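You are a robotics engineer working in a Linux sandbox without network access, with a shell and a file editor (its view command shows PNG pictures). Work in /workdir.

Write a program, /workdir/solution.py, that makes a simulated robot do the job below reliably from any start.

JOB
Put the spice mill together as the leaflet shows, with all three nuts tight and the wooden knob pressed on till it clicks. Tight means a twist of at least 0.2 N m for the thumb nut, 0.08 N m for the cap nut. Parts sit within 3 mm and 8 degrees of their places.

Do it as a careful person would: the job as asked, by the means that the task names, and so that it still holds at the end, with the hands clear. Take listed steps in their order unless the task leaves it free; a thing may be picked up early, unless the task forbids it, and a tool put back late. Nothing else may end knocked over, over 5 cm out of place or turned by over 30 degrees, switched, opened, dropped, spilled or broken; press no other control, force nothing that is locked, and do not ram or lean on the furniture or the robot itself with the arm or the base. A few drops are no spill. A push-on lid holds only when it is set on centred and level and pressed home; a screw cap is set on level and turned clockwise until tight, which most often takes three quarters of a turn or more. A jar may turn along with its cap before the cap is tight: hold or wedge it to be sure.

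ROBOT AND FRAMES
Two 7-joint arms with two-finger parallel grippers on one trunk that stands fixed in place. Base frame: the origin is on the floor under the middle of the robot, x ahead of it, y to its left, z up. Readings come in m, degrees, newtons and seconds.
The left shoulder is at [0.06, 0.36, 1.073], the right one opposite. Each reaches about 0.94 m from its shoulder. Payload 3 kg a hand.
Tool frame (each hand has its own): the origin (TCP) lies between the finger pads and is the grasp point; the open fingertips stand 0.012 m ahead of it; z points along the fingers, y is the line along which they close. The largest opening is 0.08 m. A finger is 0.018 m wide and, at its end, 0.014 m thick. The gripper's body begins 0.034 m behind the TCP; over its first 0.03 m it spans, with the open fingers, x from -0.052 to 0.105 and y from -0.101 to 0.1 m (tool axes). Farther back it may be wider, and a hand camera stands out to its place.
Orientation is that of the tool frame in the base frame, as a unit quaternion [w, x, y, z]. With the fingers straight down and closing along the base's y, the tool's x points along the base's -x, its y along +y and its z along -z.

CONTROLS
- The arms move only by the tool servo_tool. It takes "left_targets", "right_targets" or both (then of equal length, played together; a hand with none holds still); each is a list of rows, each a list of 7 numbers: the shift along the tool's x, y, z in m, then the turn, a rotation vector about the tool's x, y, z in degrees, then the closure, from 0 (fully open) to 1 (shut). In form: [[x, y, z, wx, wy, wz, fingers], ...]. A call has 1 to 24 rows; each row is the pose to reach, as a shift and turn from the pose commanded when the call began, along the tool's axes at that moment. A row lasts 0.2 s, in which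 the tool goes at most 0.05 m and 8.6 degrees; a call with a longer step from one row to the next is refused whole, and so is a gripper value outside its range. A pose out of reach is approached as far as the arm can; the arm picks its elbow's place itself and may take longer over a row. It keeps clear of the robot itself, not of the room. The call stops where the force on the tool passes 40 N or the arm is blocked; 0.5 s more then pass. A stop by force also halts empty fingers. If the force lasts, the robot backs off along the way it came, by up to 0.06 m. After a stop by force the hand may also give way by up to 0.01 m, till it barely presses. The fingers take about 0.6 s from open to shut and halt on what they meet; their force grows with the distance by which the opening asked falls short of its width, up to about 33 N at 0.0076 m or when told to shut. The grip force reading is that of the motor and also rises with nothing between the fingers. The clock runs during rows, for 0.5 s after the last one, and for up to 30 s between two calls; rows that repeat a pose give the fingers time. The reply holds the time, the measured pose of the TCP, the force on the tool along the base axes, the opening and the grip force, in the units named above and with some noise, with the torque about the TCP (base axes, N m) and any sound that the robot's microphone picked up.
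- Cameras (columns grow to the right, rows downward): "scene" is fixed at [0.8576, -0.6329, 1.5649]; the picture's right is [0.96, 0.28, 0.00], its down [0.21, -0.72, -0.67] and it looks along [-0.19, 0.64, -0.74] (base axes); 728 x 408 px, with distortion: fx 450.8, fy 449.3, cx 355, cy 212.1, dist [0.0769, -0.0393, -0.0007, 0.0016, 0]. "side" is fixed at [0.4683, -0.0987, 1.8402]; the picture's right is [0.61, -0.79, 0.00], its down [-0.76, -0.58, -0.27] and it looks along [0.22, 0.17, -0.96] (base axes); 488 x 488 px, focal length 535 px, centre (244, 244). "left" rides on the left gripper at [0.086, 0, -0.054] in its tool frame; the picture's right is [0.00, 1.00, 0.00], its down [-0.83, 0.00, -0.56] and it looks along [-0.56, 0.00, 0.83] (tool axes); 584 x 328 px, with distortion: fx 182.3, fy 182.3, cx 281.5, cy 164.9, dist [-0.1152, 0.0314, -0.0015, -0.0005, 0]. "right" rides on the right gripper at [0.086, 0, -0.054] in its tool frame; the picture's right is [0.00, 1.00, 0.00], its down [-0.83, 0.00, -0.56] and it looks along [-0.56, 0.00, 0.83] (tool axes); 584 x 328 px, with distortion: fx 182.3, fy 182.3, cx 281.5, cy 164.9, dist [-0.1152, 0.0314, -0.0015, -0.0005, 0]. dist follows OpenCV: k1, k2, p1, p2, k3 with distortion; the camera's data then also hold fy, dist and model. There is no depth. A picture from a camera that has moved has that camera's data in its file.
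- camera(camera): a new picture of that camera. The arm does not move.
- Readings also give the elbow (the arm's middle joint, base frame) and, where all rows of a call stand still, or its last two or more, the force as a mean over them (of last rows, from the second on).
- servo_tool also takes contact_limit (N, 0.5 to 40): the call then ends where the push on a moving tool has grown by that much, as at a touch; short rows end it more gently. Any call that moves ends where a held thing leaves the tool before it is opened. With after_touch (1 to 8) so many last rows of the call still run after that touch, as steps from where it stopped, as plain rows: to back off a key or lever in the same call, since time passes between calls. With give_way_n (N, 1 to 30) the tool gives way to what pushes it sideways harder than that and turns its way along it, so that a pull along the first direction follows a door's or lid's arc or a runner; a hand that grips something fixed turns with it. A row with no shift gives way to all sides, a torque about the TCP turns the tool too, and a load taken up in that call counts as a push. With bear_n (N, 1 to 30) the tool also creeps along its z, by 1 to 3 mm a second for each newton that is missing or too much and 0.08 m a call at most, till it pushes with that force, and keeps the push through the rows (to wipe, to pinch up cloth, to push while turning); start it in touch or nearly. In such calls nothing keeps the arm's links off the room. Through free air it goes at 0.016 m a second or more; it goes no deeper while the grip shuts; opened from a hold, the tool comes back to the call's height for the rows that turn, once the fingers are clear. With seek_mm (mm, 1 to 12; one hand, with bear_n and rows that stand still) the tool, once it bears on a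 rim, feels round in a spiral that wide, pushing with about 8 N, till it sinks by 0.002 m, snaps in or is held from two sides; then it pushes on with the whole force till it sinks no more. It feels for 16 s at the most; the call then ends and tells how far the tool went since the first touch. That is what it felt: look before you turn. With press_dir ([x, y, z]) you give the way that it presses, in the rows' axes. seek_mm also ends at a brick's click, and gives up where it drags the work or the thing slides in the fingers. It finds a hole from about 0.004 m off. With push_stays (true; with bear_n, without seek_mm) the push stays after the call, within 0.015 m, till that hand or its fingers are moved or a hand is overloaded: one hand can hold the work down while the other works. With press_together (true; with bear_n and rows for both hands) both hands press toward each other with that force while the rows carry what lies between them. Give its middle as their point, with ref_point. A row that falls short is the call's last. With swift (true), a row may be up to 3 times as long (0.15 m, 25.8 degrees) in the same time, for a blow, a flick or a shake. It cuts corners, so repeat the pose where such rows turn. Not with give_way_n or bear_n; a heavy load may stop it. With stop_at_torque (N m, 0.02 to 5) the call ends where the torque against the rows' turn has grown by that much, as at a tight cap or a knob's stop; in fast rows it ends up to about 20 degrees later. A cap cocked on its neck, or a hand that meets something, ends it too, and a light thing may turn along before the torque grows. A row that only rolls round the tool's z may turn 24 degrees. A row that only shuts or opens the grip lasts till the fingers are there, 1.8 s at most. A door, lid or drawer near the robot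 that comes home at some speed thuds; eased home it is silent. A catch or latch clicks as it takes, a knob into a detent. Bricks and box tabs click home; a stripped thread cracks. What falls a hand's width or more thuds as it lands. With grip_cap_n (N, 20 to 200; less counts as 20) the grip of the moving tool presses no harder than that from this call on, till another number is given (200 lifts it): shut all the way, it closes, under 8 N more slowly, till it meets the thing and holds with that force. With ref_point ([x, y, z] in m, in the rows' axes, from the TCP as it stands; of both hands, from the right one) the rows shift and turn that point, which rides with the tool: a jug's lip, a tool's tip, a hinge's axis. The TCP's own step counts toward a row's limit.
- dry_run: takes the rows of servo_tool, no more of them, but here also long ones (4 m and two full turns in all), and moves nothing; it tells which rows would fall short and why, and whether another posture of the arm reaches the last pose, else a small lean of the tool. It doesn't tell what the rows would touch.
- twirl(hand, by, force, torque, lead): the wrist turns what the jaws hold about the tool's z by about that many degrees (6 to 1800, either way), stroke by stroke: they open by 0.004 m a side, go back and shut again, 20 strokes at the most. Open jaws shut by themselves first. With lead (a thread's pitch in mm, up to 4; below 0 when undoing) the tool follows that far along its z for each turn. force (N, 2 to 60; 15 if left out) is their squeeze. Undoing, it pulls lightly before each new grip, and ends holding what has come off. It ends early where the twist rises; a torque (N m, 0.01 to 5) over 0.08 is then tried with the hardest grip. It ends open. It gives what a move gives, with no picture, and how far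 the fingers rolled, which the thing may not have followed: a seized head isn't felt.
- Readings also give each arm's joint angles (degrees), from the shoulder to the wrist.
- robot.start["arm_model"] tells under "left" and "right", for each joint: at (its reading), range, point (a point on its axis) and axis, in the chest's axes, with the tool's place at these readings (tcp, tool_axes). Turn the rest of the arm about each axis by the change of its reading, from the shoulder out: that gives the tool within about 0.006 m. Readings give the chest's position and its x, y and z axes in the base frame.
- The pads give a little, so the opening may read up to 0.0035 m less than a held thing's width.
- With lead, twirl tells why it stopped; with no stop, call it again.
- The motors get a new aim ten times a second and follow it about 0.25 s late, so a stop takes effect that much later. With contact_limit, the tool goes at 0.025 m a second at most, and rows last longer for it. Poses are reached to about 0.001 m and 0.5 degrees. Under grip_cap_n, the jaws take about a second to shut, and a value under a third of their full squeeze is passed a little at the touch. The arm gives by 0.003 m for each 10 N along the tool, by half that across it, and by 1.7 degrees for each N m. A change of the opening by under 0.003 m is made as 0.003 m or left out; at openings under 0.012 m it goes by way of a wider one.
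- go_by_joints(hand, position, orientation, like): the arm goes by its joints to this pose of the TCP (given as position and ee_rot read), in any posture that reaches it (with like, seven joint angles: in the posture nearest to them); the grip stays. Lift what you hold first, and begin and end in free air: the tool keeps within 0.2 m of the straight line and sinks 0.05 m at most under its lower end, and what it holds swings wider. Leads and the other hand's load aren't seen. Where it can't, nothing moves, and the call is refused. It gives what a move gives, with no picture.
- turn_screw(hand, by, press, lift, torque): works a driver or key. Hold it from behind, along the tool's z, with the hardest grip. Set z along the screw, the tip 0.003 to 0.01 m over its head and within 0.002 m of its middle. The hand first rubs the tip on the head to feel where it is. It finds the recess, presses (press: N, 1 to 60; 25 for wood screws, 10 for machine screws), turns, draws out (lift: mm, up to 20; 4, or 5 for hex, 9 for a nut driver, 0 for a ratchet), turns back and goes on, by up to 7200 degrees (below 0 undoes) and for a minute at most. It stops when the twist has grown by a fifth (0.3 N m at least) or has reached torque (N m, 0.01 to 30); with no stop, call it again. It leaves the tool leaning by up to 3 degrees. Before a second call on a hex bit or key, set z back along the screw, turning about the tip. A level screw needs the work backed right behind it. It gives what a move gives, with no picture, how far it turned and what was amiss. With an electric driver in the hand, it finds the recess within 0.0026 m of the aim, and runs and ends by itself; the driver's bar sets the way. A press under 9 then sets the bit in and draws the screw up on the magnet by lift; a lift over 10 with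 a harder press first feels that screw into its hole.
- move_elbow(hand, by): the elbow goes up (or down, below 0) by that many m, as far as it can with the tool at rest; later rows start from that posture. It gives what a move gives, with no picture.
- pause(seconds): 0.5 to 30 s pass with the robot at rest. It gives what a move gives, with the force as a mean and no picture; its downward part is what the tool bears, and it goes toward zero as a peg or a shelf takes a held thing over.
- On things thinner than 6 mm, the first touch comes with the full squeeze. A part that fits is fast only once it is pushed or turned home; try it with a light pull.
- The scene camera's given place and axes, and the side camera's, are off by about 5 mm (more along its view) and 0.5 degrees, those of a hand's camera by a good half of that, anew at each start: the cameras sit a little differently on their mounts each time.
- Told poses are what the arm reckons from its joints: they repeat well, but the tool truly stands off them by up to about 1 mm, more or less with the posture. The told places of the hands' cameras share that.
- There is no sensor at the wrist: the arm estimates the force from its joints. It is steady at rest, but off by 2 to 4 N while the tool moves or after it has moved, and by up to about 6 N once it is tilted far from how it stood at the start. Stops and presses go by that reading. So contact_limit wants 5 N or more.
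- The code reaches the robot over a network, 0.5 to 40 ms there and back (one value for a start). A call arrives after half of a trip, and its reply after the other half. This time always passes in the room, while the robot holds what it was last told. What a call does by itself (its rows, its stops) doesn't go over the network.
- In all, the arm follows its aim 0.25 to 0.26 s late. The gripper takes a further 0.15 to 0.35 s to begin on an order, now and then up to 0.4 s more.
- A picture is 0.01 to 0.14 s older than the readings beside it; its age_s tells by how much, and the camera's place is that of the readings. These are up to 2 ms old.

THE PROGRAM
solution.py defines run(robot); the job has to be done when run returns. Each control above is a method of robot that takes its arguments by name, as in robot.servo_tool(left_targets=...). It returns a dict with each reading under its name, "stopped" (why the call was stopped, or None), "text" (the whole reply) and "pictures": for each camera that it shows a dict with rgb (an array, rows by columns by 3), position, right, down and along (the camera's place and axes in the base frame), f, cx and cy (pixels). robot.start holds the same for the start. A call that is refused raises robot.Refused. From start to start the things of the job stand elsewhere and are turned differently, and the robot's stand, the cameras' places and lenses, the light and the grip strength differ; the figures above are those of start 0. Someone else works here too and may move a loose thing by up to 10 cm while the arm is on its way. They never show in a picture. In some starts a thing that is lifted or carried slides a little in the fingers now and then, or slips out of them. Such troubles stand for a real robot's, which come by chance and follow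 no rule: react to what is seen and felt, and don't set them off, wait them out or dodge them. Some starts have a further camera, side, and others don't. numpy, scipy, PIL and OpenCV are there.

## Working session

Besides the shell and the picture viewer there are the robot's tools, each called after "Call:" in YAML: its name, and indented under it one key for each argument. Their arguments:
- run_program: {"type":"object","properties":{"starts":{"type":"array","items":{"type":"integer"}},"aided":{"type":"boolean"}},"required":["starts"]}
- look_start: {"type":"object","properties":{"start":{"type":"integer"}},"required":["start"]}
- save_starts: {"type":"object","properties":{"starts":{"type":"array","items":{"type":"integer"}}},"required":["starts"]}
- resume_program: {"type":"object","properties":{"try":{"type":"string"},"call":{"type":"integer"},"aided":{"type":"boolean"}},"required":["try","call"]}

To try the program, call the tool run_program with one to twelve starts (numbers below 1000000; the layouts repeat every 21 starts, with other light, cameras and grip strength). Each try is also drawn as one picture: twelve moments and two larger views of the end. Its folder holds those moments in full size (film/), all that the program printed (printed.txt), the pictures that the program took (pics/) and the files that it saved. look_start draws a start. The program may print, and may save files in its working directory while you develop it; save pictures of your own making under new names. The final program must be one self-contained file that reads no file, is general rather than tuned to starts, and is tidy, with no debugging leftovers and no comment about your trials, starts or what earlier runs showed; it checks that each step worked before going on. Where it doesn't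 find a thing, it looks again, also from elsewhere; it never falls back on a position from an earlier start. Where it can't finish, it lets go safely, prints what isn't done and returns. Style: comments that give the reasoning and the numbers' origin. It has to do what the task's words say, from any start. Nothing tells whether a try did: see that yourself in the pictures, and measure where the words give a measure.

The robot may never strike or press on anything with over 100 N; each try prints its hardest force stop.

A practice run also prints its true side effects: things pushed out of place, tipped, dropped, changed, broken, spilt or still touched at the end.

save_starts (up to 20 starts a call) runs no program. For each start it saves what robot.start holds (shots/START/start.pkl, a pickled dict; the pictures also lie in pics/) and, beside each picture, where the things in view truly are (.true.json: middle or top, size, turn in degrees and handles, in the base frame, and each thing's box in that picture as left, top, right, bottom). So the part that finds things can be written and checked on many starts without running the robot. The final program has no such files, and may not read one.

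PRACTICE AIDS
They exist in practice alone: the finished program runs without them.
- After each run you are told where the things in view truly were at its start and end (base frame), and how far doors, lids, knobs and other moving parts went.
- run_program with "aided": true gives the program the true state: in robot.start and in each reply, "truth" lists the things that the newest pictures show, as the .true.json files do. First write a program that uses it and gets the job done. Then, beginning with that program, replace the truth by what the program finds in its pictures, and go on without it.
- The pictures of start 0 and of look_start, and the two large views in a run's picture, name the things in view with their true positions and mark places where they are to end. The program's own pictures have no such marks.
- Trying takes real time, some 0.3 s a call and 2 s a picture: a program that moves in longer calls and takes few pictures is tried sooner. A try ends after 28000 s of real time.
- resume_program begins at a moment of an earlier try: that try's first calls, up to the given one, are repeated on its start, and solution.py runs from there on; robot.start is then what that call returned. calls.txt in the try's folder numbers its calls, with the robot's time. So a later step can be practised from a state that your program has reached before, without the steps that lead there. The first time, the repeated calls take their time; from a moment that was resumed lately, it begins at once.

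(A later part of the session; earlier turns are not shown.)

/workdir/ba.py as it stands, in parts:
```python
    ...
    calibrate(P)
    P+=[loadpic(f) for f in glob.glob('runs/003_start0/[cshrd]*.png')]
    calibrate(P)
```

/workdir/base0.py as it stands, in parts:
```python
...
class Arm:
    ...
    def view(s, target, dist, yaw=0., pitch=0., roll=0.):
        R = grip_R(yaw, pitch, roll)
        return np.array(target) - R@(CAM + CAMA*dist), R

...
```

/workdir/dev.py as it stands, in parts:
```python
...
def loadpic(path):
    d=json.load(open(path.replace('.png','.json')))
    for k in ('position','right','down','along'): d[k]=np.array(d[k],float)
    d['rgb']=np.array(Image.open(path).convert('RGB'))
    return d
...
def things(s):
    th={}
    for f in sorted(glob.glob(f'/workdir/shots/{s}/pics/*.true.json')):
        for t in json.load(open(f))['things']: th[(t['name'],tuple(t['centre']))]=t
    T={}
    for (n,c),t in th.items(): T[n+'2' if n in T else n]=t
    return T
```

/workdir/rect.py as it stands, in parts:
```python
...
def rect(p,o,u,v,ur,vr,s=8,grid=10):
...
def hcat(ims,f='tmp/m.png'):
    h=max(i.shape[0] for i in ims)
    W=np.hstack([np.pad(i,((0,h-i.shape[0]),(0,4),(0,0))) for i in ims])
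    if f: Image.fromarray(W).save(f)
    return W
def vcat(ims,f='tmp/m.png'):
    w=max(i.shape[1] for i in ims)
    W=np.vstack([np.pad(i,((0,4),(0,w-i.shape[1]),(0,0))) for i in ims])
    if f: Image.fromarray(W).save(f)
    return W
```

View /workdir/tmp/m2.png

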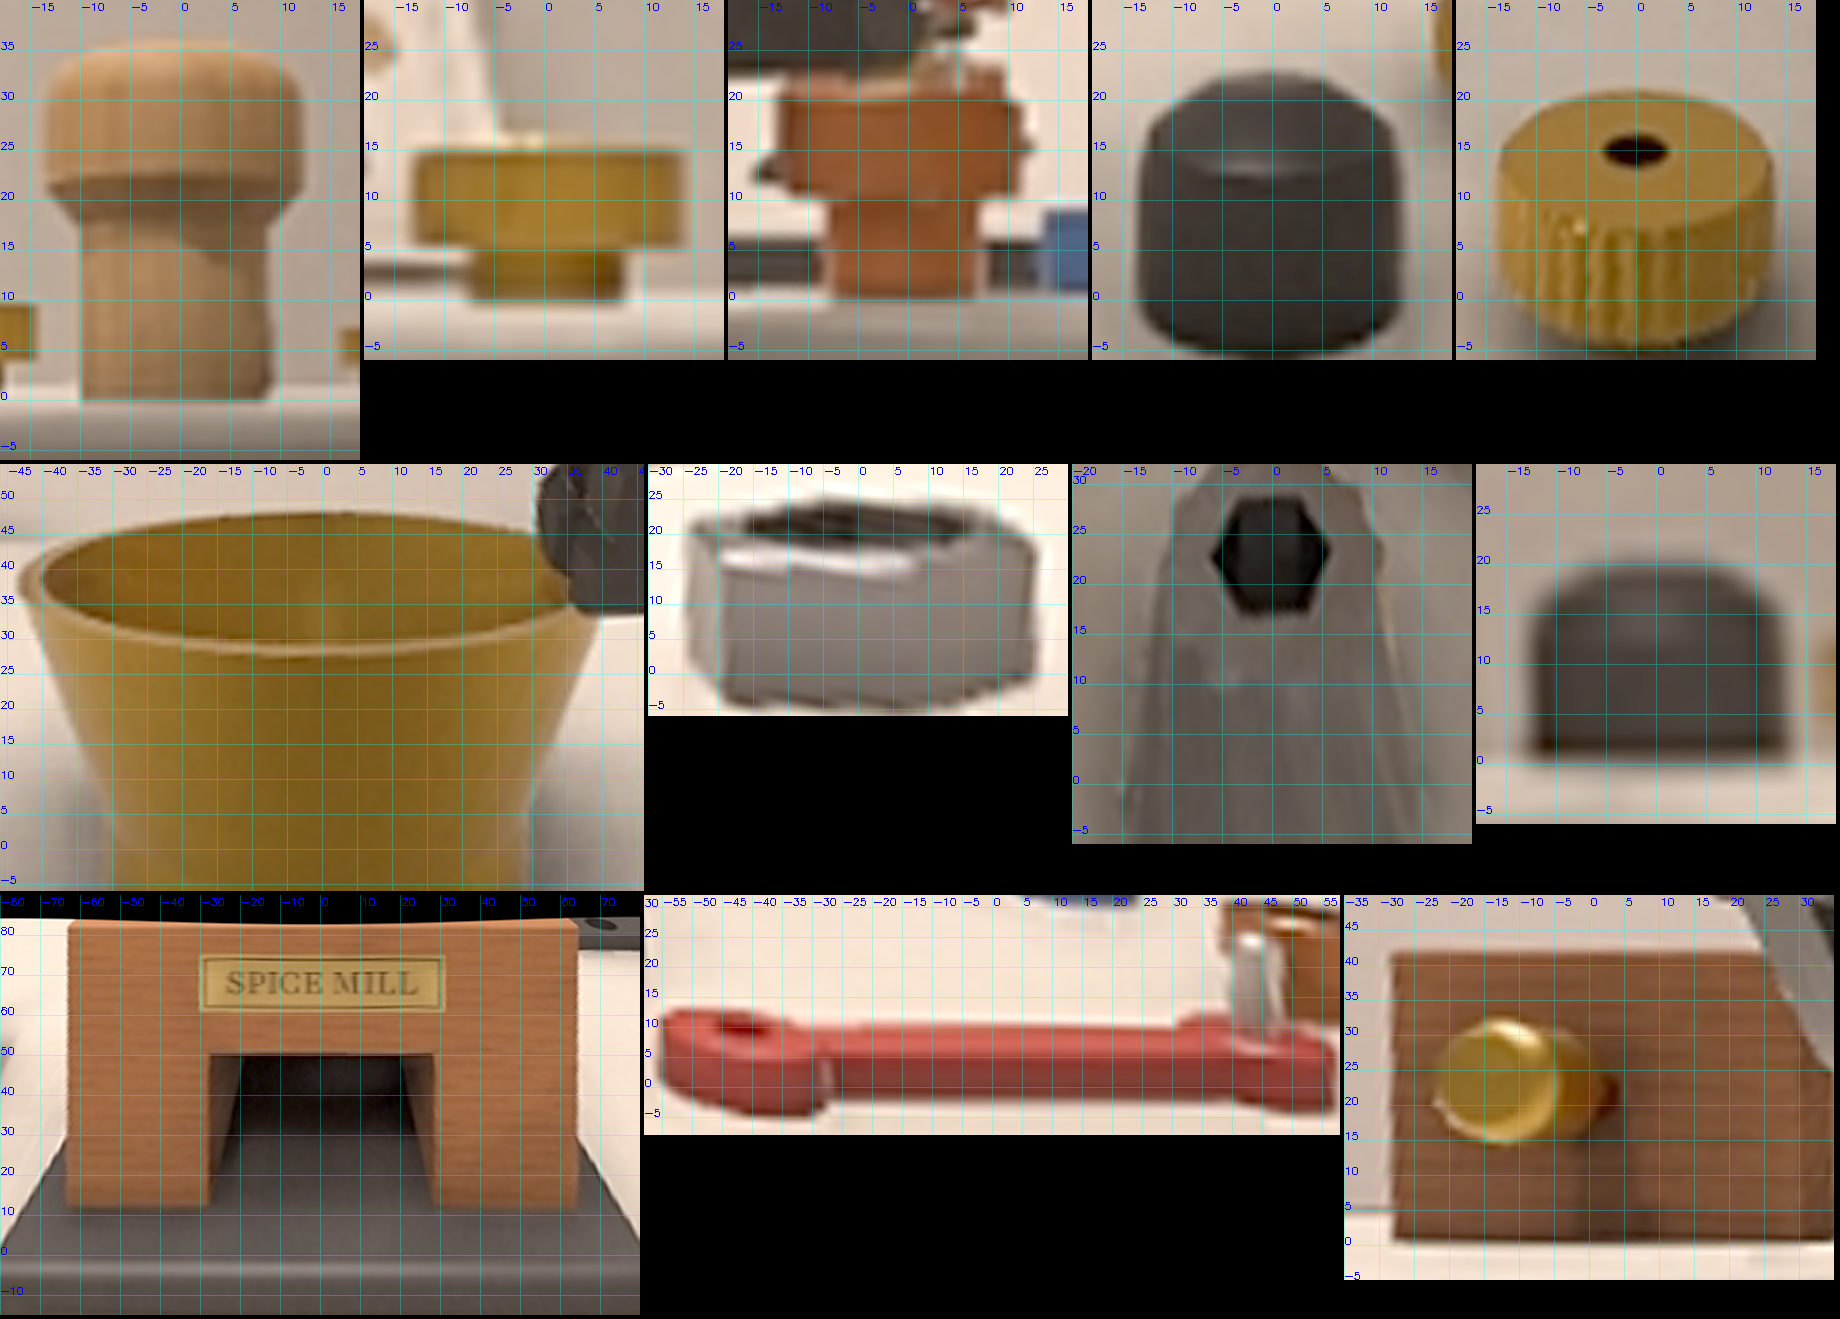

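```bash
mkdir -p /workdir/src; cd /workdir; cat > src/a_geom.py <<'E'
import itertools

import cv2
import numpy as np
from scipy.ndimage import map_coordinates, maximum_filter
from scipy.optimize import least_squares
from scipy.spatial.transform import Rotation

# Lengths are millimetres and angles degrees throughout; only class Arm speaks metres to the robot.
X, Y, Z = np.eye(3)


def turn(axis, degrees):
    return Rotation.from_rotvec(np.asarray(axis, float) * degrees, degrees=True).as_matrix()


def heading(degrees):
    return np.array([np.cos(np.radians(degrees)), np.sin(np.radians(degrees)), 0.0])


def bearing(vector):
    return float(np.degrees(np.arctan2(vector[1], vector[0])))


def wrap(degrees, period=360.0):
    return (degrees + period / 2) % period - period / 2


def flat(vector):
    return float(np.hypot(vector[0], vector[1]))


def unit(vectors):
    return vectors / (np.linalg.norm(vectors, axis=-1, keepdims=True) + 1e-12)


class Pose:
    """A rigid placement: rotation R and origin p."""

    def __init__(self, p=(0, 0, 0), R=np.eye(3)):
        self.p, self.R = np.array(p, float), np.array(R, float)

    @staticmethod
    def upright(p, yaw=0.0):
        return Pose(p, turn(Z, yaw))

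    def __matmul__(self, other):
        return Pose(self.p + self.R @ other.p, self.R @ other.R)

    def __call__(self, points):
        return np.asarray(points, float) @ self.R.T + self.p

    def inverse(self):
        return Pose(-self.R.T @ self.p, self.R.T)

    def shifted(self, by):
        return Pose(self.p + by, self.R)

    def turned(self, axis, degrees, about=None):
        about, R = self.p if about is None else about, turn(axis, degrees)
        return Pose(about + R @ (self.p - about), R @ self.R)

    def angle_to(self, other):
        return float(np.degrees(Rotation.from_matrix(self.R.T @ other.R).magnitude()))

    def toward(self, other, share):
        spin = Rotation.from_matrix(self.R.T @ other.R).as_rotvec() * share
        return Pose(self.p + (other.p - self.p) * share, self.R @ Rotation.from_rotvec(spin).as_matrix())

    @property
    def yaw(self):
        return bearing(self.R[:, 0])

    @property
    def lean(self):
        return float(np.degrees(np.arccos(np.clip(self.R[2, 2], -1, 1))))


class Round:
    """An upright cylinder or cone from z0 to z1, of diameter d0 below and d1 above."""

    def __init__(self, d0, z0, z1, d1=None, at=(0, 0), cut=False):
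        self.r0, self.r1 = d0 / 2, (d0 if d1 is None else d1) / 2
        self.z0, self.z1, self.at, self.cut = z0, z1, np.array([*at, 0.0]), cut

    def depth(self, points):
        """How far points lie outside (below 0: inside), roughly."""
        z = points[..., 2]
        radius = self.r0 + (self.r1 - self.r0) * np.clip((z - self.z0) / (self.z1 - self.z0), 0, 1)
        out = np.hypot(points[..., 0] - self.at[0], points[..., 1] - self.at[1]) - radius
        return np.maximum(out, np.maximum(self.z0 - z, z - self.z1))

    def creases(self, step):
        for radius, z in ((self.r0, self.z0), (self.r1, self.z1)):
            angle = np.linspace(0, 2 * np.pi, max(12, int(2 * np.pi * radius / step)), endpoint=False)
            out = np.c_[np.cos(angle), np.sin(angle), 0 * angle]
            yield self.at + out * radius + Z * z, np.cross(Z, out)

    def outlines(self, eye, step):
        """The two lines along which sight rays from eye graze the side."""
        eye = eye - self.at
        radius = self.r0 + (self.r1 - self.r0) * (eye[2] - self.z0) / (self.z1 - self.z0)
        if abs(radius) < flat(eye):
            for side in (-1, 1):
                out = heading(bearing(eye) + side * np.degrees(np.arccos(radius / flat(eye))))
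                yield segment(self.at + out * self.r0 + Z * self.z0, self.at + out * self.r1 + Z * self.z1, step)


class Prism:
    """An upright prism over a convex polygon whose corners run anticlockwise."""

    def __init__(self, corners, z0, z1, cut=False):
        self.corners, self.z0, self.z1, self.cut = np.array(corners, float), z0, z1, cut
        along = unit(np.roll(self.corners, -1, 0) - self.corners)
        self.normals = np.c_[along[:, 1], -along[:, 0]]
        self.offsets = (self.normals * self.corners).sum(1)

    def depth(self, points):
        out = np.maximum(self.z0 - points[..., 2], points[..., 2] - self.z1)
        for (nx, ny), offset in zip(self.normals, self.offsets):
            out = np.maximum(out, points[..., 0] * nx + points[..., 1] * ny - offset)
        return out

    def creases(self, step):
        for a, b in zip(self.corners, np.roll(self.corners, -1, 0)):
            yield segment([*a, self.z0], [*b, self.z0], step)
            yield segment([*a, self.z1], [*b, self.z1], step)
            yield segment([*a, self.z0], [*a, self.z1], step)

    def outlines(self, eye, step):
        return ()


def segment(a, b, step):
    a, b = np.array(a, float), np.array(b, float)
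    count = max(2, int(np.linalg.norm(b - a) / step))
    return a + np.outer((np.arange(count) + 0.5) / count, b - a), np.tile(unit(b - a), (count, 1))


def box(x0, x1, y0, y1, z0, z1, cut=False):
    return Prism([(x0, y0), (x1, y0), (x1, y1), (x0, y1)], z0, z1, cut)


def hexagon(across_flats, z0, z1, cut=False):
    """A hexagon with two flats facing along x, as on all keyed parts of the mill."""
    return Prism([heading(30 + 60 * k)[:2] * across_flats / np.sqrt(3) for k in range(6)], z0, z1, cut)


class Shape:
    """A solid made by adding and cutting pieces in turn, with the edges that a camera can see on it."""

    def __init__(self, *pieces, step=1.2):
        self.pieces, self.step = pieces, step
        points, tangents = (np.vstack(c) for c in zip(*(c for p in pieces for c in p.creases(step))))
        # The share of a small circle round an edge that lies in the solid tells a sharp crease from
        # a shallow one, and both from lines that are buried or in the air.
        a = unit(np.cross(tangents, [0.3, 0.2, 1.0]))
        angle = (np.arange(24)[:, None, None] + 0.37) * np.pi / 12
        ring = points + 0.3 * (a * np.cos(angle) + np.cross(tangents, a) * np.sin(angle))
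        share = (self.depth(ring) < 0).mean(0)
        real = (share > 0.05) & (share < 0.95) & (abs(share - 0.5) > 0.03)
        self.points, self.tangents, self.sharp = points[real], tangents[real], abs(share[real] - 0.5) > 0.15
        self.low, self.high = self.points.min(0), self.points.max(0)
        self.radius = float(np.hypot(*self.points[:, :2].T).max())

    def depth(self, points):
        out = np.full(points.shape[:-1], 1e6)
        for piece in self.pieces:
            out = np.maximum(out, -piece.depth(points)) if piece.cut else np.minimum(out, piece.depth(points))
        return out

    def blocks(self, points, eye, margin=-0.12):
        """Whether the solid, grown by margin, stands between each of points and eye."""
        rays = unit(eye - points) + 1e-9
        ends = (np.stack([self.low - 2 - margin, self.high + 2 + margin])[:, None] - points) / rays
        near = np.maximum(ends.min(0).max(1), 0.5)
        far = np.minimum(ends.max(0).min(1), np.linalg.norm(eye - points, axis=1))
        blocked, crossing = np.zeros(len(points), bool), far > near
        steps = near[crossing] + (far - near)[crossing] * np.linspace(0, 1, 48)[:, None] ** 1.7
        blocked[crossing] = (self.depth(points[crossing] + steps[..., None] * rays[crossing]) < margin).any(0)
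        return blocked

    def edges(self, eye):
        """Points and tangents of the sharp creases and the outlines that are seen from eye."""
        behind = self.points + unit(self.points - eye) * np.array([0.5, 1.5])[:, None, None]
        wanted = self.sharp | (self.depth(behind) > 0).all(0)
        points, tangents = [self.points[wanted]], [self.tangents[wanted]]
        for piece in self.pieces:
            if not piece.cut:
                for line, along in piece.outlines(eye, self.step):
                    bare = abs(self.depth(line)) < 0.05
                    points.append(line[bare])
                    tangents.append(along[bare])
        points, tangents = np.vstack(points), np.vstack(tangents)
        seen = ~self.blocks(points, eye)
        return points[seen], tangents[seen]
E
cat > src/c_view.py <<'E'


class View:
    """One picture with its camera. mount corrects the told place of the camera; tool and width say where the hand was."""

    def __init__(self, picture, mount=None, tool=None, width=0.0):
        self.rgb = np.asarray(picture["rgb"], np.float32)
        left, _, right = np.linalg.svd(np.c_[picture["right"], picture["down"], picture["along"]])
        self.told = Pose(np.asarray(picture["position"]) * 1000, left @ right)
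        self.camera = self.told @ (mount or Pose())
        self.focal = np.array([picture["f"], picture.get("fy", picture["f"])], float)
        self.centre = np.array([picture["cx"], picture["cy"]], float)
        self.dist = np.array(picture.get("dist", np.zeros(5)), float)
        self.tool, self.width = tool, width
        self.smooth = cv2.GaussianBlur(self.rgb, (0, 0), 0.6)

    def project(self, points, camera=None):
        local = (camera or self.camera).inverse()(points)
        x, y = (local[..., i] / np.maximum(local[..., 2], 1.0) for i in (0, 1))
        k1, k2, p1, p2, k3 = self.dist
        r2 = np.minimum(x * x + y * y, 6.0)  # the lens polynomial holds only within the picture
        scale = 1 + r2 * (k1 + r2 * (k2 + r2 * k3))
        bent = np.stack([x * scale + 2 * p1 * x * y + p2 * (r2 + 2 * x * x),
                         y * scale + 2 * p2 * x * y + p1 * (r2 + 2 * y * y)], -1)
        return bent * self.focal + self.centre

    def shows(self, points, hiding=(), border=4):
        """Which points lie in the picture, clear of the hand and of the (shape, pose) pairs in hiding."""
        pixel = self.project(points)
        ok = (pixel > border).all(-1) & (pixel < np.array(self.rgb.shape[1::-1]) - 1 - border).all(-1)
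        if self.tool is not None:
            hiding = [*hiding, *((shape, self.tool @ pose) for shape, pose in hand_pieces(self.width))]
        for shape, pose in hiding:
            local = pose.inverse()
            ok[ok] = ~shape.blocks(local(points[ok]), local(self.camera.p), margin=1.0)
        return ok

    def colours(self, pixels):
        return np.stack([map_coordinates(self.smooth[..., c], [pixels[..., 1], pixels[..., 0]], order=1, mode="nearest")
                         for c in range(3)], -1)


class Trace:
    """The edges of a shape as one view should show them, with the picture's contrast across each."""

    STEP = 0.5  # pixels between samples across an edge

    def __init__(self, view, shape, pose, span, hiding=()):
        points, tangents = shape.edges(pose.inverse()(view.camera.p))
        seen = view.shows(pose(points), hiding)
        points, tangents = points[seen], tangents[seen]
        pixels = view.project(pose(points))
        along = view.project(pose(points + tangents)) - pixels
        # An edge that points at the camera has no direction in the picture.
        broad = np.linalg.norm(along, axis=1) * np.linalg.norm(pose(points) - view.camera.p, axis=1) > 0.25 * view.focal[0]
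        self.view, self.points, self.pixels, along = view, points[broad], pixels[broad], unit(along[broad])
        self.normals = np.c_[-along[:, 1], along[:, 0]]
        self.offsets = np.arange(-span, span + 0.01, self.STEP)
        across = np.arange(-span - 0.5, span + 0.51, self.STEP)[:, None] * self.normals[:, None]
        colour = sum(view.colours((self.pixels + side * along)[:, None] + across) for side in (-0.9, 0, 0.9)) / 3
        # Contrast counts relative to brightness, so that edges in the shade weigh as much as lit ones.
        level = colour.mean((1, 2))[:, None] + 40
        self.contrast = np.linalg.norm(colour[:, 2:] - colour[:, :-2], axis=2) / level

    def shift(self, pose, camera=None):
        """How many pixels each edge moves across itself when the shape takes another pose."""
        return ((self.view.project(pose(self.points), camera) - self.pixels) * self.normals).sum(1)

    def support(self, shifts):
        """The summed edge evidence, at most 1 a point, for each row of shifts."""
        index = np.rint((shifts - self.offsets[0]) / self.STEP).astype(int)
        inside = (index >= 0) & (index < len(self.offsets))
        evidence = self.contrast / (self.contrast + 0.12)
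        return (evidence[np.arange(len(self.points)), np.clip(index, 0, len(self.offsets) - 1)] * inside).sum(-1)

    def peaks(self, spread):
        """The offset of the likeliest real edge for each point, and a weight that is 0 where there is none."""
        c, rows = self.contrast, np.arange(len(self.points))
        is_peak = (c[:, 1:-1] >= c[:, :-2]) & (c[:, 1:-1] > c[:, 2:])
        merit = is_peak * c[:, 1:-1] * np.exp(-0.5 * (self.offsets[1:-1] / spread) ** 2)
        best = merit.argmax(1) + 1
        before, top, after = c[rows, best - 1], c[rows, best], c[rows, best + 1]
        found = self.offsets[best] + self.STEP * 0.5 * (before - after) / np.minimum(before - 2 * top + after, -1e-9)
        weight = (merit.max(1) > 0) * np.clip((top - 0.03) / 0.15, 0, 1)
        return np.where(weight > 0, found, 0.0), weight


def displaced(pose, freedoms, amounts):
    """pose moved by amounts along freedoms: ("slide", direction, reach) or ("spin", axis, reach, centre)."""
    moved = pose
    for (kind, axis, _, *centre), amount in zip(freedoms, amounts):
        moved = moved.shifted(axis * amount) if kind == "slide" else moved.turned(axis, amount, *centre)
    return moved


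def on_top(reach, yaw_reach=None):
    """The freedoms of a thing that stands upright."""
    return [("slide", X, reach), ("slide", Y, reach)] + ([] if yaw_reach is None else [("spin", Z, yaw_reach)])


def fit(views, shape, pose, freedoms, hiding=()):
    """Fit shape to the edges in views, starting from pose.

    Each freedom is first searched on a grid as far as its reach, then all are refined together.
    Returns the pose and the share of the expected edges that were found within a pixel of it.
    """
    def linear(traces):
        return [np.stack([t.shift(displaced(pose, freedoms, 0.1 * e)) / 0.1 for e in np.eye(len(freedoms))], 1) for t in traces]

    def trace(span):
        return [t for t in (Trace(v, shape, pose, span, hiding) for v in views) if len(t.points) > 5]

    reach = np.array([f[2] for f in freedoms], float)
    traces = trace(3)
    if traces and reach.any():
        rates = np.max([np.percentile(abs(j), 90, axis=0) for j in linear(traces)], axis=0)
        traces = trace(min(30, int(np.linalg.norm(rates * reach)) + 2))
        # One grid step moves the edges by about a pixel.
        axes = [np.linspace(-r, r, 2 * min(int(np.ceil(r * rate)), 10) + 1) for r, rate in zip(reach, rates)]
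        grid = np.array(list(itertools.product(*axes)))
        score = sum(np.concatenate([t.support(part @ j.T) for part in np.array_split(grid, len(grid) // 500 + 1)])
                    for t, j in zip(traces, linear(traces)))
        pose = displaced(pose, freedoms, grid[np.argmax(score)])
    quality = 0.0
    for spread in (1.5, 1.0, 0.8):
        traces = trace(3)
        if not traces:
            return pose, 0.0
        slopes = np.vstack(linear(traces))
        found, weight = (np.concatenate(c) for c in zip(*(t.peaks(spread) for t in traces)))
        amounts = np.zeros(len(freedoms))
        for _ in range(6):
            w = weight / (1 + ((found - slopes @ amounts) / (0.5 * spread)) ** 2)
            amounts = np.linalg.solve((slopes.T * w) @ slopes + 0.05 * np.eye(len(freedoms)), (slopes.T * w) @ found)
        pose = displaced(pose, freedoms, amounts)
        quality = float(((abs(found - slopes @ amounts) < 1.0) * np.minimum(1, 3 * weight)).mean())
    return pose, quality
E
cat > src/b_models.py <<'E'


def lathe(*profile):
    """Pieces of a turned body from (diameter, height) pairs, bottom to top."""
    return [Round(d0, z0, z1, d1) for (d0, z0), (d1, z1) in zip(profile, profile[1:]) if z1 > z0]


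TABLE = 740.0
FINGER = Shape(box(-9, 9, 0, 14.5, -9, 12), box(-10, 10, 2, 20, -22, -6), box(-11, 11, 6, 27, -36, -18), step=3)
PALM = Shape(box(-20, 20, -101, 101, -60, -34), step=8)


def hand_pieces(width):
    return [(PALM, Pose()), (FINGER, Pose(Y * width / 2)), (FINGER, Pose.upright(-Y * width / 2, 180))]
E
cat > mk.sh <<'E'
#!/bin/bash
cd /workdir; cat src/[a-y]_*.py > lib.py
E
chmod +x mk.sh; ./mk.sh
cat > dims.py <<'E'
from lib import *
import dev, glob, rect
from PIL import Image
def mountx(x): return Pose(x[:3],Rotation.from_rotvec(x[3:6],degrees=True).as_matrix())
CAMT=Pose([86,0,-54],np.c_[[0,1,0],[-0.8271,0,-0.5621],[-0.5621,0,0.8271]])
def lv(f,x=rect.X0,width=80):
    p=dev.loadpic(f); v=View(p,mountx(x)); v.tool=v.told@CAMT.inverse(); v.width=width; v.name=f; return v
def draw(v,items,s=4,pad=15,hiding=()):
    P=[]
    for sh,pose in items:
        t=Trace(v,sh,pose,3,hiding); 
        if len(t.points)==0: continue
        f,w=t.peaks(1.0); P.append((t.pixels,w*(abs(f)<1)))
    if not P: return np.zeros((10,10,3),np.uint8)
    uv=np.vstack([p[0] for p in P]); w=np.concatenate([p[1] for p in P])
    lo=np.maximum(uv.min(0)-pad,0).astype(int); hi=np.minimum(uv.max(0)+pad,v.rgb.shape[1::-1]).astype(int)
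    if s>20: s=s/max(hi-lo)
    im=cv2.resize(v.rgb[lo[1]:hi[1],lo[0]:hi[0]].astype(np.uint8),None,fx=s,fy=s,interpolation=cv2.INTER_CUBIC)
    for (a,b),k in zip((uv-lo+0.5)*s-0.5,w): cv2.circle(im,(int(round(a)),int(round(b))),1,(0,255,0) if k>0.2 else (255,0,255),-1)
    return im
def fitdims(views,make,d0,pose,free,yaw=True,iters=5):
    """alternate: dims via implicit surface residual"""
    d=dict(d0)
    for it in range(iters):
        sh=make(d); pose,q=fit(views,sh,pose,on_top(0,0 if yaw else None))
        T=[Trace(v,sh,pose,3) for v in views]; T=[t for t in T if len(t.points)>5]
        F,W=(np.concatenate(c) for c in zip(*(t.peaks(1.5 if it<2 else 1.0) for t in T)))
        cols=[]
        for k in free:
            e=dict(d); e[k]+=0.02; s2=make(e); col=[]
            for t in T:
                p2,_=s2.edges(pose.inverse()(t.view.camera.p))
                from scipy.spatial import cKDTree
                dd,i=cKDTree(p2).query(t.points); q2=np.where((dd<0.06)[:,None],p2[i],t.points)
                col.append(((t.view.project(pose(q2))-t.pixels)*t.normals).sum(1)/0.02)
            cols.append(np.concatenate(col))
        fr=on_top(0,0 if yaw else None)
        for e in np.eye(len(fr)): cols.append(np.concatenate([t.shift(displaced(pose,fr,0.1*e))/0.1 for t in T]))
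        J=np.stack(cols,1); a=np.zeros(J.shape[1])
        for _ in range(8):
            w=W/(1+((F-J@a)/0.5)**2); H=(J.T*w)@J+0.5*np.eye(len(a)); a=np.linalg.solve(H,(J.T*w)@F)
        for k,x in zip(free,a): d[k]+=x
        pose=displaced(pose,fr,a[len(free):])
    sd=0.4*np.sqrt(np.diag(np.linalg.inv(H)))
    print({k:(round(float(d[k]),2),round(float(s),2)) for k,s in zip(free,sd)},pose.p.round(2),round(pose.yaw,2),round(q,2))
    return d,pose
def tpose(t,off=(0,0,0)):
    P=Pose.upright([t['centre'][0]*1000,t['centre'][1]*1000,t['foot_top_z'][0]*1000],t['yaw']); return P@Pose(off)
def allviews(sh,pose,maxd=200,files=None):
    V=[]
    for f in files or sorted(glob.glob('runs/003_start0/[cshrd]*.png')+glob.glob('runs/006_start0/[v]*.png')+glob.glob('runs/007_start0/*_[tsf].png')+glob.glob('runs/007_start0/low*.png')):
        v=lv(f); c=pose((sh.low+sh.high)/2)
        if np.linalg.norm(v.camera.p-c)<maxd and v.shows(c[None],border=20)[0]: V.append(v)
    return V
E
cat > d1.py <<'E'
from dims import *
T=dev.things(0)
def case(d):
    return Shape(box(-d['px'],d['px'],-d['py'],d['py'],0,d['pz']),box(-d['bx'],d['bx'],-d['by'],d['by'],d['pz'],d['bz']),
      box(-d['sx'],d['sx'],-d['by']-0.01,40,d['pz'],d['sz'],cut=True),Round(d['so'],d['bz'],d['st']),hexagon(d['af'],d['bz'],d['st']+0.01,cut=True),
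      Round(d['th'],60,d['bz']+0.01,cut=True),Round(d['bo'],60,d['bt']),Round(d['bi'],60,d['bt']+0.01,cut=True),
      *[p for s in(-1,1) for p in(Round(d['pd'],d['bz'],d['pt'],at=(s*d['pp'],0)),Round(d['sd'],d['pt'],160,at=(s*d['pp'],0)))],step=2)
d=dict(px=75,py=65,pz=12,bx=63,by=52,bz=82,sx=28,sz=50,so=62,st=90,af=46,th=35,bo=18,bt=78,bi=10,pd=12,pt=140,pp=50,sd=5.6)
pose=tpose(T['mill case']); V=allviews(case(d),pose,260); print(len(V))
d,pose=fitdims(V,case,d,pose,list(d))
ims=[draw(v,[(case(d),pose)],600) for v in V if any(k in v.name for k in('case_','v08','v01','shaft_a'))]
rect.vcat([rect.hcat(ims[:3],None),rect.hcat(ims[3:6],None)])
E
time python3 d1.py
```

```text
16
{'px': (74.16, 0.02), 'py': (64.6, 0.02), 'pz': (13.62, 0.05), 'bx': (62.71, 0.01), 'by': (51.71, 0.01), 'bz': (83.42, 0.02), 'sx': (27.89, 0.03), 'sz': (52.5, 0.06), 'so': (61.75, 0.02), 'st': (92.54, 0.02), 'af': (46.01, 0.03), 'th': (34.07, 0.03), 'bo': (16.19, 0.04), 'bt': (79.63, 0.06), 'bi': (10.12, 0.07), 'pd': (11.7, 0.02), 'pt': (139.82, 0.03), 'pp': (49.98, 0.01), 'sd': (5.41, 0.03)} [764.55  86.88 740.  ] -102.16 0.87
real	0m45.570s
user	0m44.017s
sys	0m2.160s
```

View /workdir/tmp/m.png

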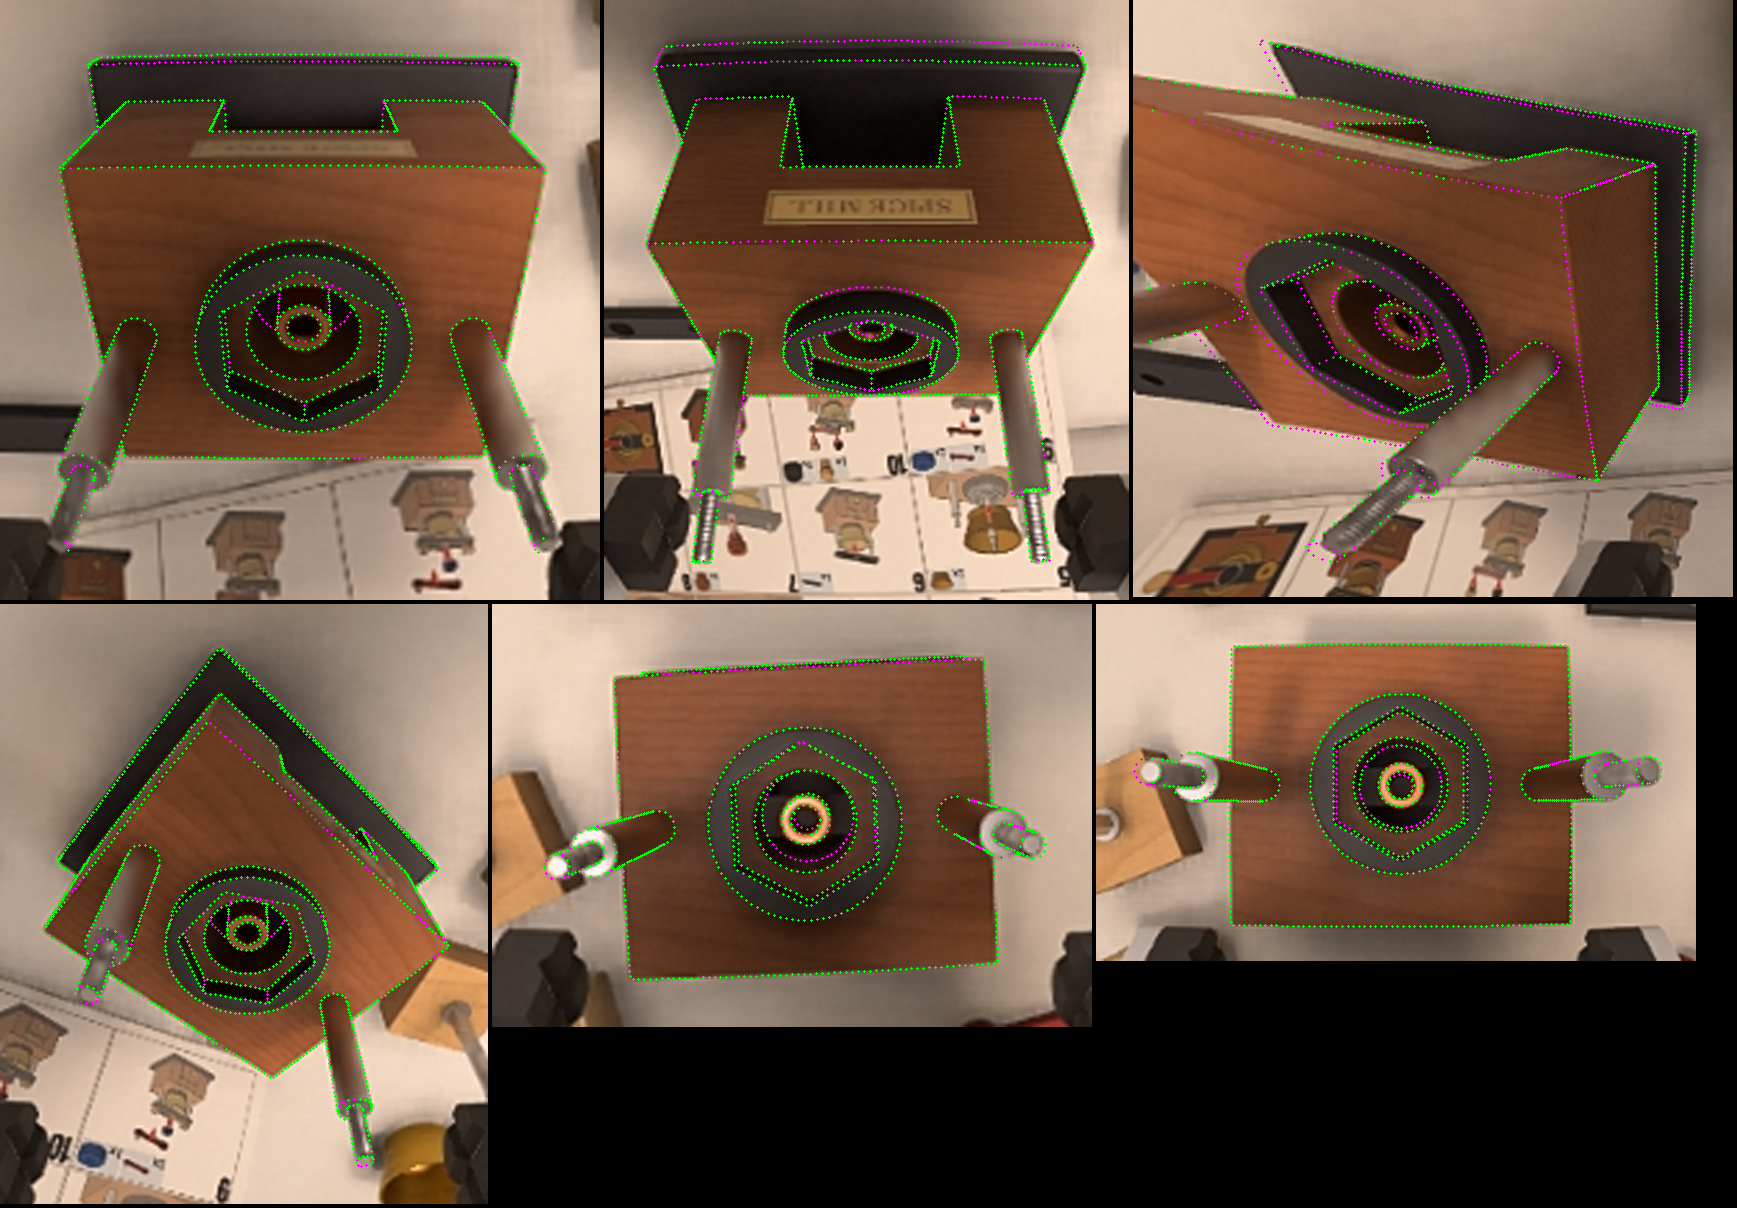

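```bash
cd /workdir; cat >> src/c_view.py <<'E'


def fit_mount(views, shape, pose, spreads=(2.5, 1.5, 1.0, 0.8)):
    """Where a hand's camera truly sits, from views of one standing shape taken with the wrist turned differently.

    Returns the mount (the true camera in the told camera's axes), the shape's pose and the share of edges found.
    """
    mount, stands = views[0].told.inverse() @ views[0].camera, on_top(0, 0) + [("slide", Z, 0)]

    def moved(amounts):
        step = Pose(amounts[:3], Rotation.from_rotvec(amounts[3:6], degrees=True).as_matrix())
        return mount @ step, displaced(pose, stands, amounts[6:])

    for spread in spreads:
        traces = [Trace(view, shape, pose, int(2 * spread) + 2) for view in views]
        found, weight = (np.concatenate(c) for c in zip(*(t.peaks(spread) for t in traces)))

        def misses(amounts):
            camera, place = moved(amounts)
            return weight * (np.concatenate([t.shift(place, t.view.told @ camera) for t in traces]) - found)

        best = least_squares(misses, np.zeros(10), loss="cauchy", f_scale=0.5 * spread)
        mount, pose = moved(best.x)
        for view in views:
            view.camera = view.told @ mount
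    return mount, pose, float(((abs(best.fun) < 1) * np.minimum(1, 3 * weight)).mean())
E
./mk.sh; cat > d2.py <<'E'
from dims import *
T=dev.things(0)
def case(d):
    return Shape(box(-d['px'],d['px'],-d['py'],d['py'],0,d['pz']),box(-d['bx'],d['bx'],-d['by'],d['by'],d['pz'],d['bz']),
      box(-d['sx'],d['sx'],-d['by']-0.01,40,d['pz'],d['sz'],cut=True),Round(d['so'],d['bz'],d['st']),hexagon(d['af'],d['bz'],d['st']+0.01,cut=True),
      Round(d['th'],60,d['bz']+0.01,cut=True),Round(d['bo'],60,d['bt']),Round(d['bi'],60,d['bt']+0.01,cut=True),
      *[p for s in(-1,1) for p in(Round(d['pd'],d['bz'],d['pt'],at=(s*d['pp'],0)),Round(d['sd'],d['pt'],160,at=(s*d['pp'],0)))],step=2)
d=dict(px=74.5,py=64.5,pz=14,bx=63,by=52,bz=84,sx=28,sz=53,so=62,st=93,af=46,th=34,bo=16,bt=80,bi=10,pd=12,pt=140,pp=50,sd=5.5)
pose=tpose(T['mill case']); sh=case(d); V=allviews(sh,pose,260)
m,pose,q=fit_mount(V,sh,pose); print(m.p.round(2),Rotation.from_matrix(m.R).as_rotvec(degrees=True).round(2),pose.p.round(2),pose.yaw,q)
d,pose=fitdims(V,case,d,pose,list(d),iters=2); sh=case(d)
m,pose,q=fit_mount(V,sh,pose); print(m.p.round(2),Rotation.from_matrix(m.R).as_rotvec(degrees=True).round(2),pose.p.round(2),pose.yaw,q)
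for v in V:
    p,q=fit([v],sh,pose,on_top(0,0)+[('slide',Z,0)]); p2,q2=fit([v],sh,p,on_top(0,0)+[('slide',Z,0),('spin',X,0),('spin',Y,0)])
    print(v.name[-18:],(p.p-pose.p).round(2),round(p.yaw-pose.yaw,2),round(q,2),(p2([0,0,90])-pose([0,0,90])).round(2),np.degrees(p2.R[:2,2]).round(2),round(q2,2))
E
time python3 d2.py
```

```text
[0.89 0.93 5.48] [-0.2  -0.14 -0.05] [764.45  86.78 740.23] -101.97341290523723 0.9026308655738831
{'px': (74.26, 0.02), 'py': (64.51, 0.02), 'pz': (14.09, 0.04), 'bx': (62.83, 0.01), 'by': (51.84, 0.01), 'bz': (84.05, 0.02), 'sx': (27.83, 0.03), 'sz': (52.65, 0.06), 'so': (61.97, 0.02), 'st': (93.1, 0.02), 'af': (46.11, 0.02), 'th': (34.12, 0.03), 'bo': (16.19, 0.04), 'bt': (80.09, 0.06), 'bi': (10.17, 0.07), 'pd': (11.77, 0.02), 'pt': (140.26, 0.04), 'pp': (50.16, 0.01), 'sd': (5.58, 0.03)} [764.42  86.8  740.23] -101.98 0.89
[0.84 0.78 5.62] [-0.24 -0.12 -0.03] [764.44  86.79 740.18] -101.99423019000699 0.9016065001487732
_start0/case_b.png [ 0.38 -0.02 -0.22] -0.04 0.91 [ 0.28 -0.01 -0.2 ] [-0.39  0.12] 0.94
_start0/case_c.png [0.18 0.03 0.12] 0.05 0.87 [0.11 0.07 0.17] [-0.25  0.21] 0.87
start0/shaft_a.png [ 0.15 -0.36 -1.33] -0.02 0.83 [ 0.17 -0.35 -1.33] [0.04 0.05] 0.83
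start0/shaft_b.png [ 0.18 -0.52  0.03] -0.12 0.8 [ 0.23 -0.55 -0.02] [-0.37  0.25] 0.81
006_start0/v00.png [ 0.2   0.24 -0.4 ] -0.1 0.88 [ 0.24  0.32 -0.45] [0.04 0.1 ] 0.87
006_start0/v01.png [-0.26 -0.25  0.05] -0.07 0.94 [-0.11 -0.1  -0.04] [0.16 0.33] 0.94
006_start0/v02.png [ 0.17 -0.13 -0.65] 0.06 0.89 [ 0.11 -0.11 -0.59] [-0.19  0.15] 0.91
006_start0/v03.png [ 0.07 -0.26 -0.33] -0.0 0.92 [ 0.1  -0.26 -0.36] [0.05 0.01] 0.92
006_start0/v04.png [0.15 0.53 0.12] 0.0 0.92 [0.24 0.44 0.05] [ 0.22 -0.12] 0.93
006_start0/v05.png [-0.14 -0.17 -0.42] -0.06 0.88 [-0.12 -0.08 -0.38] [0.1  0.12] 0.89
006_start0/v06.png [0.45 0.32 0.48] -0.07 0.95 [0.46 0.31 0.49] [ 0.02 -0.04] 0.95
006_start0/v07.png [-0.08  0.09  0.18] 0.05 0.92 [-0.07  0.1   0.18] [0.06 0.03] 0.92
006_start0/v08.png [0.1  0.35 0.29] 0.1 0.93 [0.11 0.38 0.34] [0.08 0.25] 0.93
006_start0/v09.png [ 0.03 -0.04  0.16] 0.03 0.94 [ 0.03 -0.04  0.16] [ 0.01 -0.04] 0.94
_start0/case_t.png [-0.2  -0.11  0.03] -0.09 0.93 [-0.22 -0.09  0.07] [0.11 0.07] 0.94
start0/shaft_t.png [-0.07 -0.47 -0.17] 0.05 0.95 [-0.03 -0.39 -0.22] [0.17 0.14] 0.95
real	0m27.053s
user	0m27.616s
sys	0m1.366s
```

```bash
cd /workdir; sed -i 's/^X0=.*/X0=np.array([0.85,0.8,5.6,-0.24,-0.12,-0.03])/' rect.py; cat > d3.py <<'E'
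from dims import *
T=dev.things(0); ims=[]
def go(name,make,d,off=(0,0,0),yaw=True,maxd=190,fix=(),show=3):
    pose=tpose(T[name],off); pose.p[2]+=0.2; sh=make(d); V=allviews(sh,pose,maxd); print(name,len(V))
    pose,q=fit(V,sh,pose,on_top(1.5,2 if yaw else None))
    d,pose=fitdims(V,make,d,pose,[k for k in d if k not in fix],yaw,iters=4)
    V.sort(key=lambda v:np.linalg.norm(v.camera.p-pose.p))
    ims.append(rect.hcat([draw(v,[(make(d),pose)],300,6) for v in V[:show]],None))
go('ring burr',lambda d:Shape(hexagon(d['af'],0,d['h']),Round(d['b'],-0.01,d['h']+0.01,d['t'],cut=True)),dict(af=45,h=21,b=30,t=32))
go('cone burr',lambda d:Shape(Round(d['b'],0,d['h'],d['t']),hexagon(d['af'],-0.01,d['h']+0.01,cut=True),step=0.8),dict(af=10.3,h=24,b=28,t=21))
go('brass hopper',lambda d:Shape(Round(d['b'],0,d['z1']),Round(d['b'],d['z1'],d['h'],d['t']),Round(d['ib'],d['f'],d['h']+0.01,d['it'],cut=True),Round(d['ho'],-0.01,d['f']+0.01,cut=True),step=2),dict(b=60,z1=4,h=42,t=82,ib=42,f=12,it=76,ho=30),yaw=False,maxd=260)
go('spice drawer',lambda d:Shape(box(-d['w'],d['w'],0,d['l'],0,d['h']),box(-d['i'],d['i'],d['f'],d['l']-d['t'],d['b'],d['h']+0.01,cut=True),box(-d['pw'],d['pw'],-d['pt'],0,0,d['ph']),step=2),dict(w=25,l=82,h=36,i=22,f=3,t=3,b=3,pw=30,pt=8,ph=43),off=(0,-28,0))
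go('crank arm',lambda d:Shape(Round(d['hub'],0,d['h']),box(0,d['l'],-d['w'],d['w'],0,d['ah']),Round(d['e'],0,d['eh'],at=(d['l'],0)),Round(d['p'],d['eh'],26,at=(d['l'],0)),hexagon(d['af'],-0.01,d['h']+0.01,cut=True)),dict(hub=25,h=10,l=84,w=6,ah=8,e=19,eh=10,p=6.5,af=8.6),off=(-42,0,0))
go('iron bridge',lambda d:Shape(box(-d['l'],d['l'],-d['w'],d['w'],0,d['h']),Round(d['c'],-0.01,d['h']+0.01,cut=True),*[Round(d['s'],-0.01,d['h']+0.01,at=(s*d['p'],0),cut=True) for s in(-1,1)]),dict(l=63,w=13,h=10,c=17,s=7.5,p=50))
go('bronze bush',lambda d:Shape(Round(d['b'],0,d['z']),Round(d['t'],d['z'],d['h']),Round(d['i'],-0.01,d['h']+0.01,cut=True)),dict(b=15.5,z=10,t=24,h=20,i=10),yaw=False)
go('spacer ring',lambda d:Shape(Round(d['t'],0,d['h']),Round(d['i'],-0.01,d['h']+0.01,cut=True)),dict(t=28,h=12,i=10),yaw=False)
go('thumb nut2' if T['thumb nut2']['centre'][0]<0.75 else 'thumb nut',lambda d:Shape(Round(d['b'],0,d['z']),Round(d['t'],d['z'],d['h']),Round(d['i'],-0.01,d['h']+0.01,cut=True)),dict(b=15.5,z=5,t=27,h=15,i=6.2),yaw=False)
go('cap nut',lambda d:Shape(*lathe((d['d'],0),(d['d'],d['z']),(d['d2'],19.3),(d['d3'],21))),dict(d=26.5,z=16,d2=19,d3=9),yaw=False)
go('wooden knob',lambda d:Shape(*lathe((d['b'],0),(d['b'],17),(d['t'],d['z']),(d['t'],d['z2']),(d['d2'],32.5),(d['d3'],34))),dict(b=19,t=26,z=21,z2=29,d2=21,d3=12),yaw=False)
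go('shaft holder',lambda d:Shape(box(-d['w'],d['w'],-d['w'],d['w'],0,d['h']),Round(d['c'],d['h'],d['ch']),hexagon(d['af'],d['ch'],d['z1']),Round(d['d'],d['z1'],d['z2']),hexagon(d['af2'],d['z2'],d['z3']),Round(d['t'],d['z3'],d['top']),step=1.5),dict(w=26,h=26,c=17,ch=28,af=9.6,z1=47,d=9.5,z2=118,af2=8,z3=127.5,t=5.3,top=138),maxd=260)
rect.vcat([rect.hcat(ims[i:i+2],None) for i in range(0,len(ims),2)])
E
time python3 d3.py
```

```text
ring burr 4
{'af': (44.19, 0.03), 'h': (21.58, 0.05), 'b': (34.36, 0.08), 't': (33.29, 0.05)} [687.21 372.04 740.2 ] -97.9 0.84
cone burr 6
{'af': (10.61, 0.04), 'h': (24.9, 0.04), 'b': (29.08, 0.07), 't': (21.6, 0.04)} [687.08 297.69 740.2 ] -53.57 0.83
brass hopper 3
{'b': (59.34, 0.14), 'z1': (10.84, 0.33), 'h': (41.64, 0.03), 't': (82.37, 0.05), 'ib': (41.26, 0.09), 'f': (9.13, 0.17), 'it': (76.12, 0.05), 'ho': (35.19, 0.09)} [917.72 339.6  740.2 ] -116.0 0.88
spice drawer 7
{'w': (25.87, 0.02), 'l': (83.06, 0.04), 'h': (36.06, 0.02), 'i': (22.84, 0.02), 'f': (3.61, 0.03), 't': (3.15, 0.04), 'b': (4.02, 0.05), 'pw': (29.22, 0.04), 'pt': (8.97, 0.03), 'ph': (43.81, 0.05)} [627.68 229.89 740.2 ] -90.09 0.71
crank arm 3
{'hub': (24.86, 0.05), 'h': (9.98, 0.07), 'l': (84.8, 0.05), 'w': (6.57, 0.02), 'ah': (7.52, 0.1), 'e': (19.73, 0.05), 'eh': (9.83, 0.08), 'p': (5.86, 0.06), 'af': (8.83, 0.08)} [629.34  37.62 740.2 ] -90.45 0.9
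iron bridge 2
{'l': (62.64, 0.04), 'w': (12.88, 0.02), 'h': (10.53, 0.05), 'c': (17.03, 0.07), 's': (7.23, 0.08), 'p': (49.88, 0.06)} [ 838.2  -100.52  740.2 ] -102.85 0.92
bronze bush 5
{'b': (14.07, 0.1), 'z': (10.59, 0.07), 't': (23.19, 0.04), 'h': (20.75, 0.03), 'i': (10.08, 0.05)} [665.29 -90.36 740.2 ] -62.0 0.95
spacer ring 4
{'t': (27.7, 0.04), 'h': (12.01, 0.04), 'i': (10.39, 0.06)} [ 759.99 -120.6   740.2 ] -114.0 0.96
thumb nut 5
{'b': (12.83, 0.3), 'z': (5.38, 0.06), 't': (26.7, 0.04), 'h': (15.06, 0.04), 'i': (6.41, 0.07)} [ 714.59 -175.81  740.2 ] -83.0 0.96
cap nut 3
{'d': (26.03, 0.06), 'z': (15.9, 0.11), 'd2': (21.6, 0.12), 'd3': (10.12, 0.57)} [ 745.06 -239.8   740.2 ] -75.0 1.0
wooden knob 3
{'b': (18.61, 0.09), 't': (25.7, 0.06), 'z': (21.61, 0.11), 'z2': (30.91, 0.22), 'd2': (25.11, 0.04), 'd3': (11.93, 0.55)} [ 597.09 -162.33  740.2 ] -93.0 0.87
shaft holder 11
{'w': (29.88, 0.01), 'h': (25.93, 0.03), 'c': (16.07, 0.06), 'ch': (31.04, 0.09), 'af': (10.02, 0.05), 'z1': (47.59, 0.1), 'd': (9.42, 0.02), 'z2': (117.47, 0.06), 'af2': (7.86, 0.04), 'z3': (127.81, 0.05), 't': (5.67, 0.05), 'top': (137.35, 0.05)} [778.39 236.61 740.2 ] -79.65 0.91
real	0m15.994s
user	0m16.165s
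sys	0m0.180s
```

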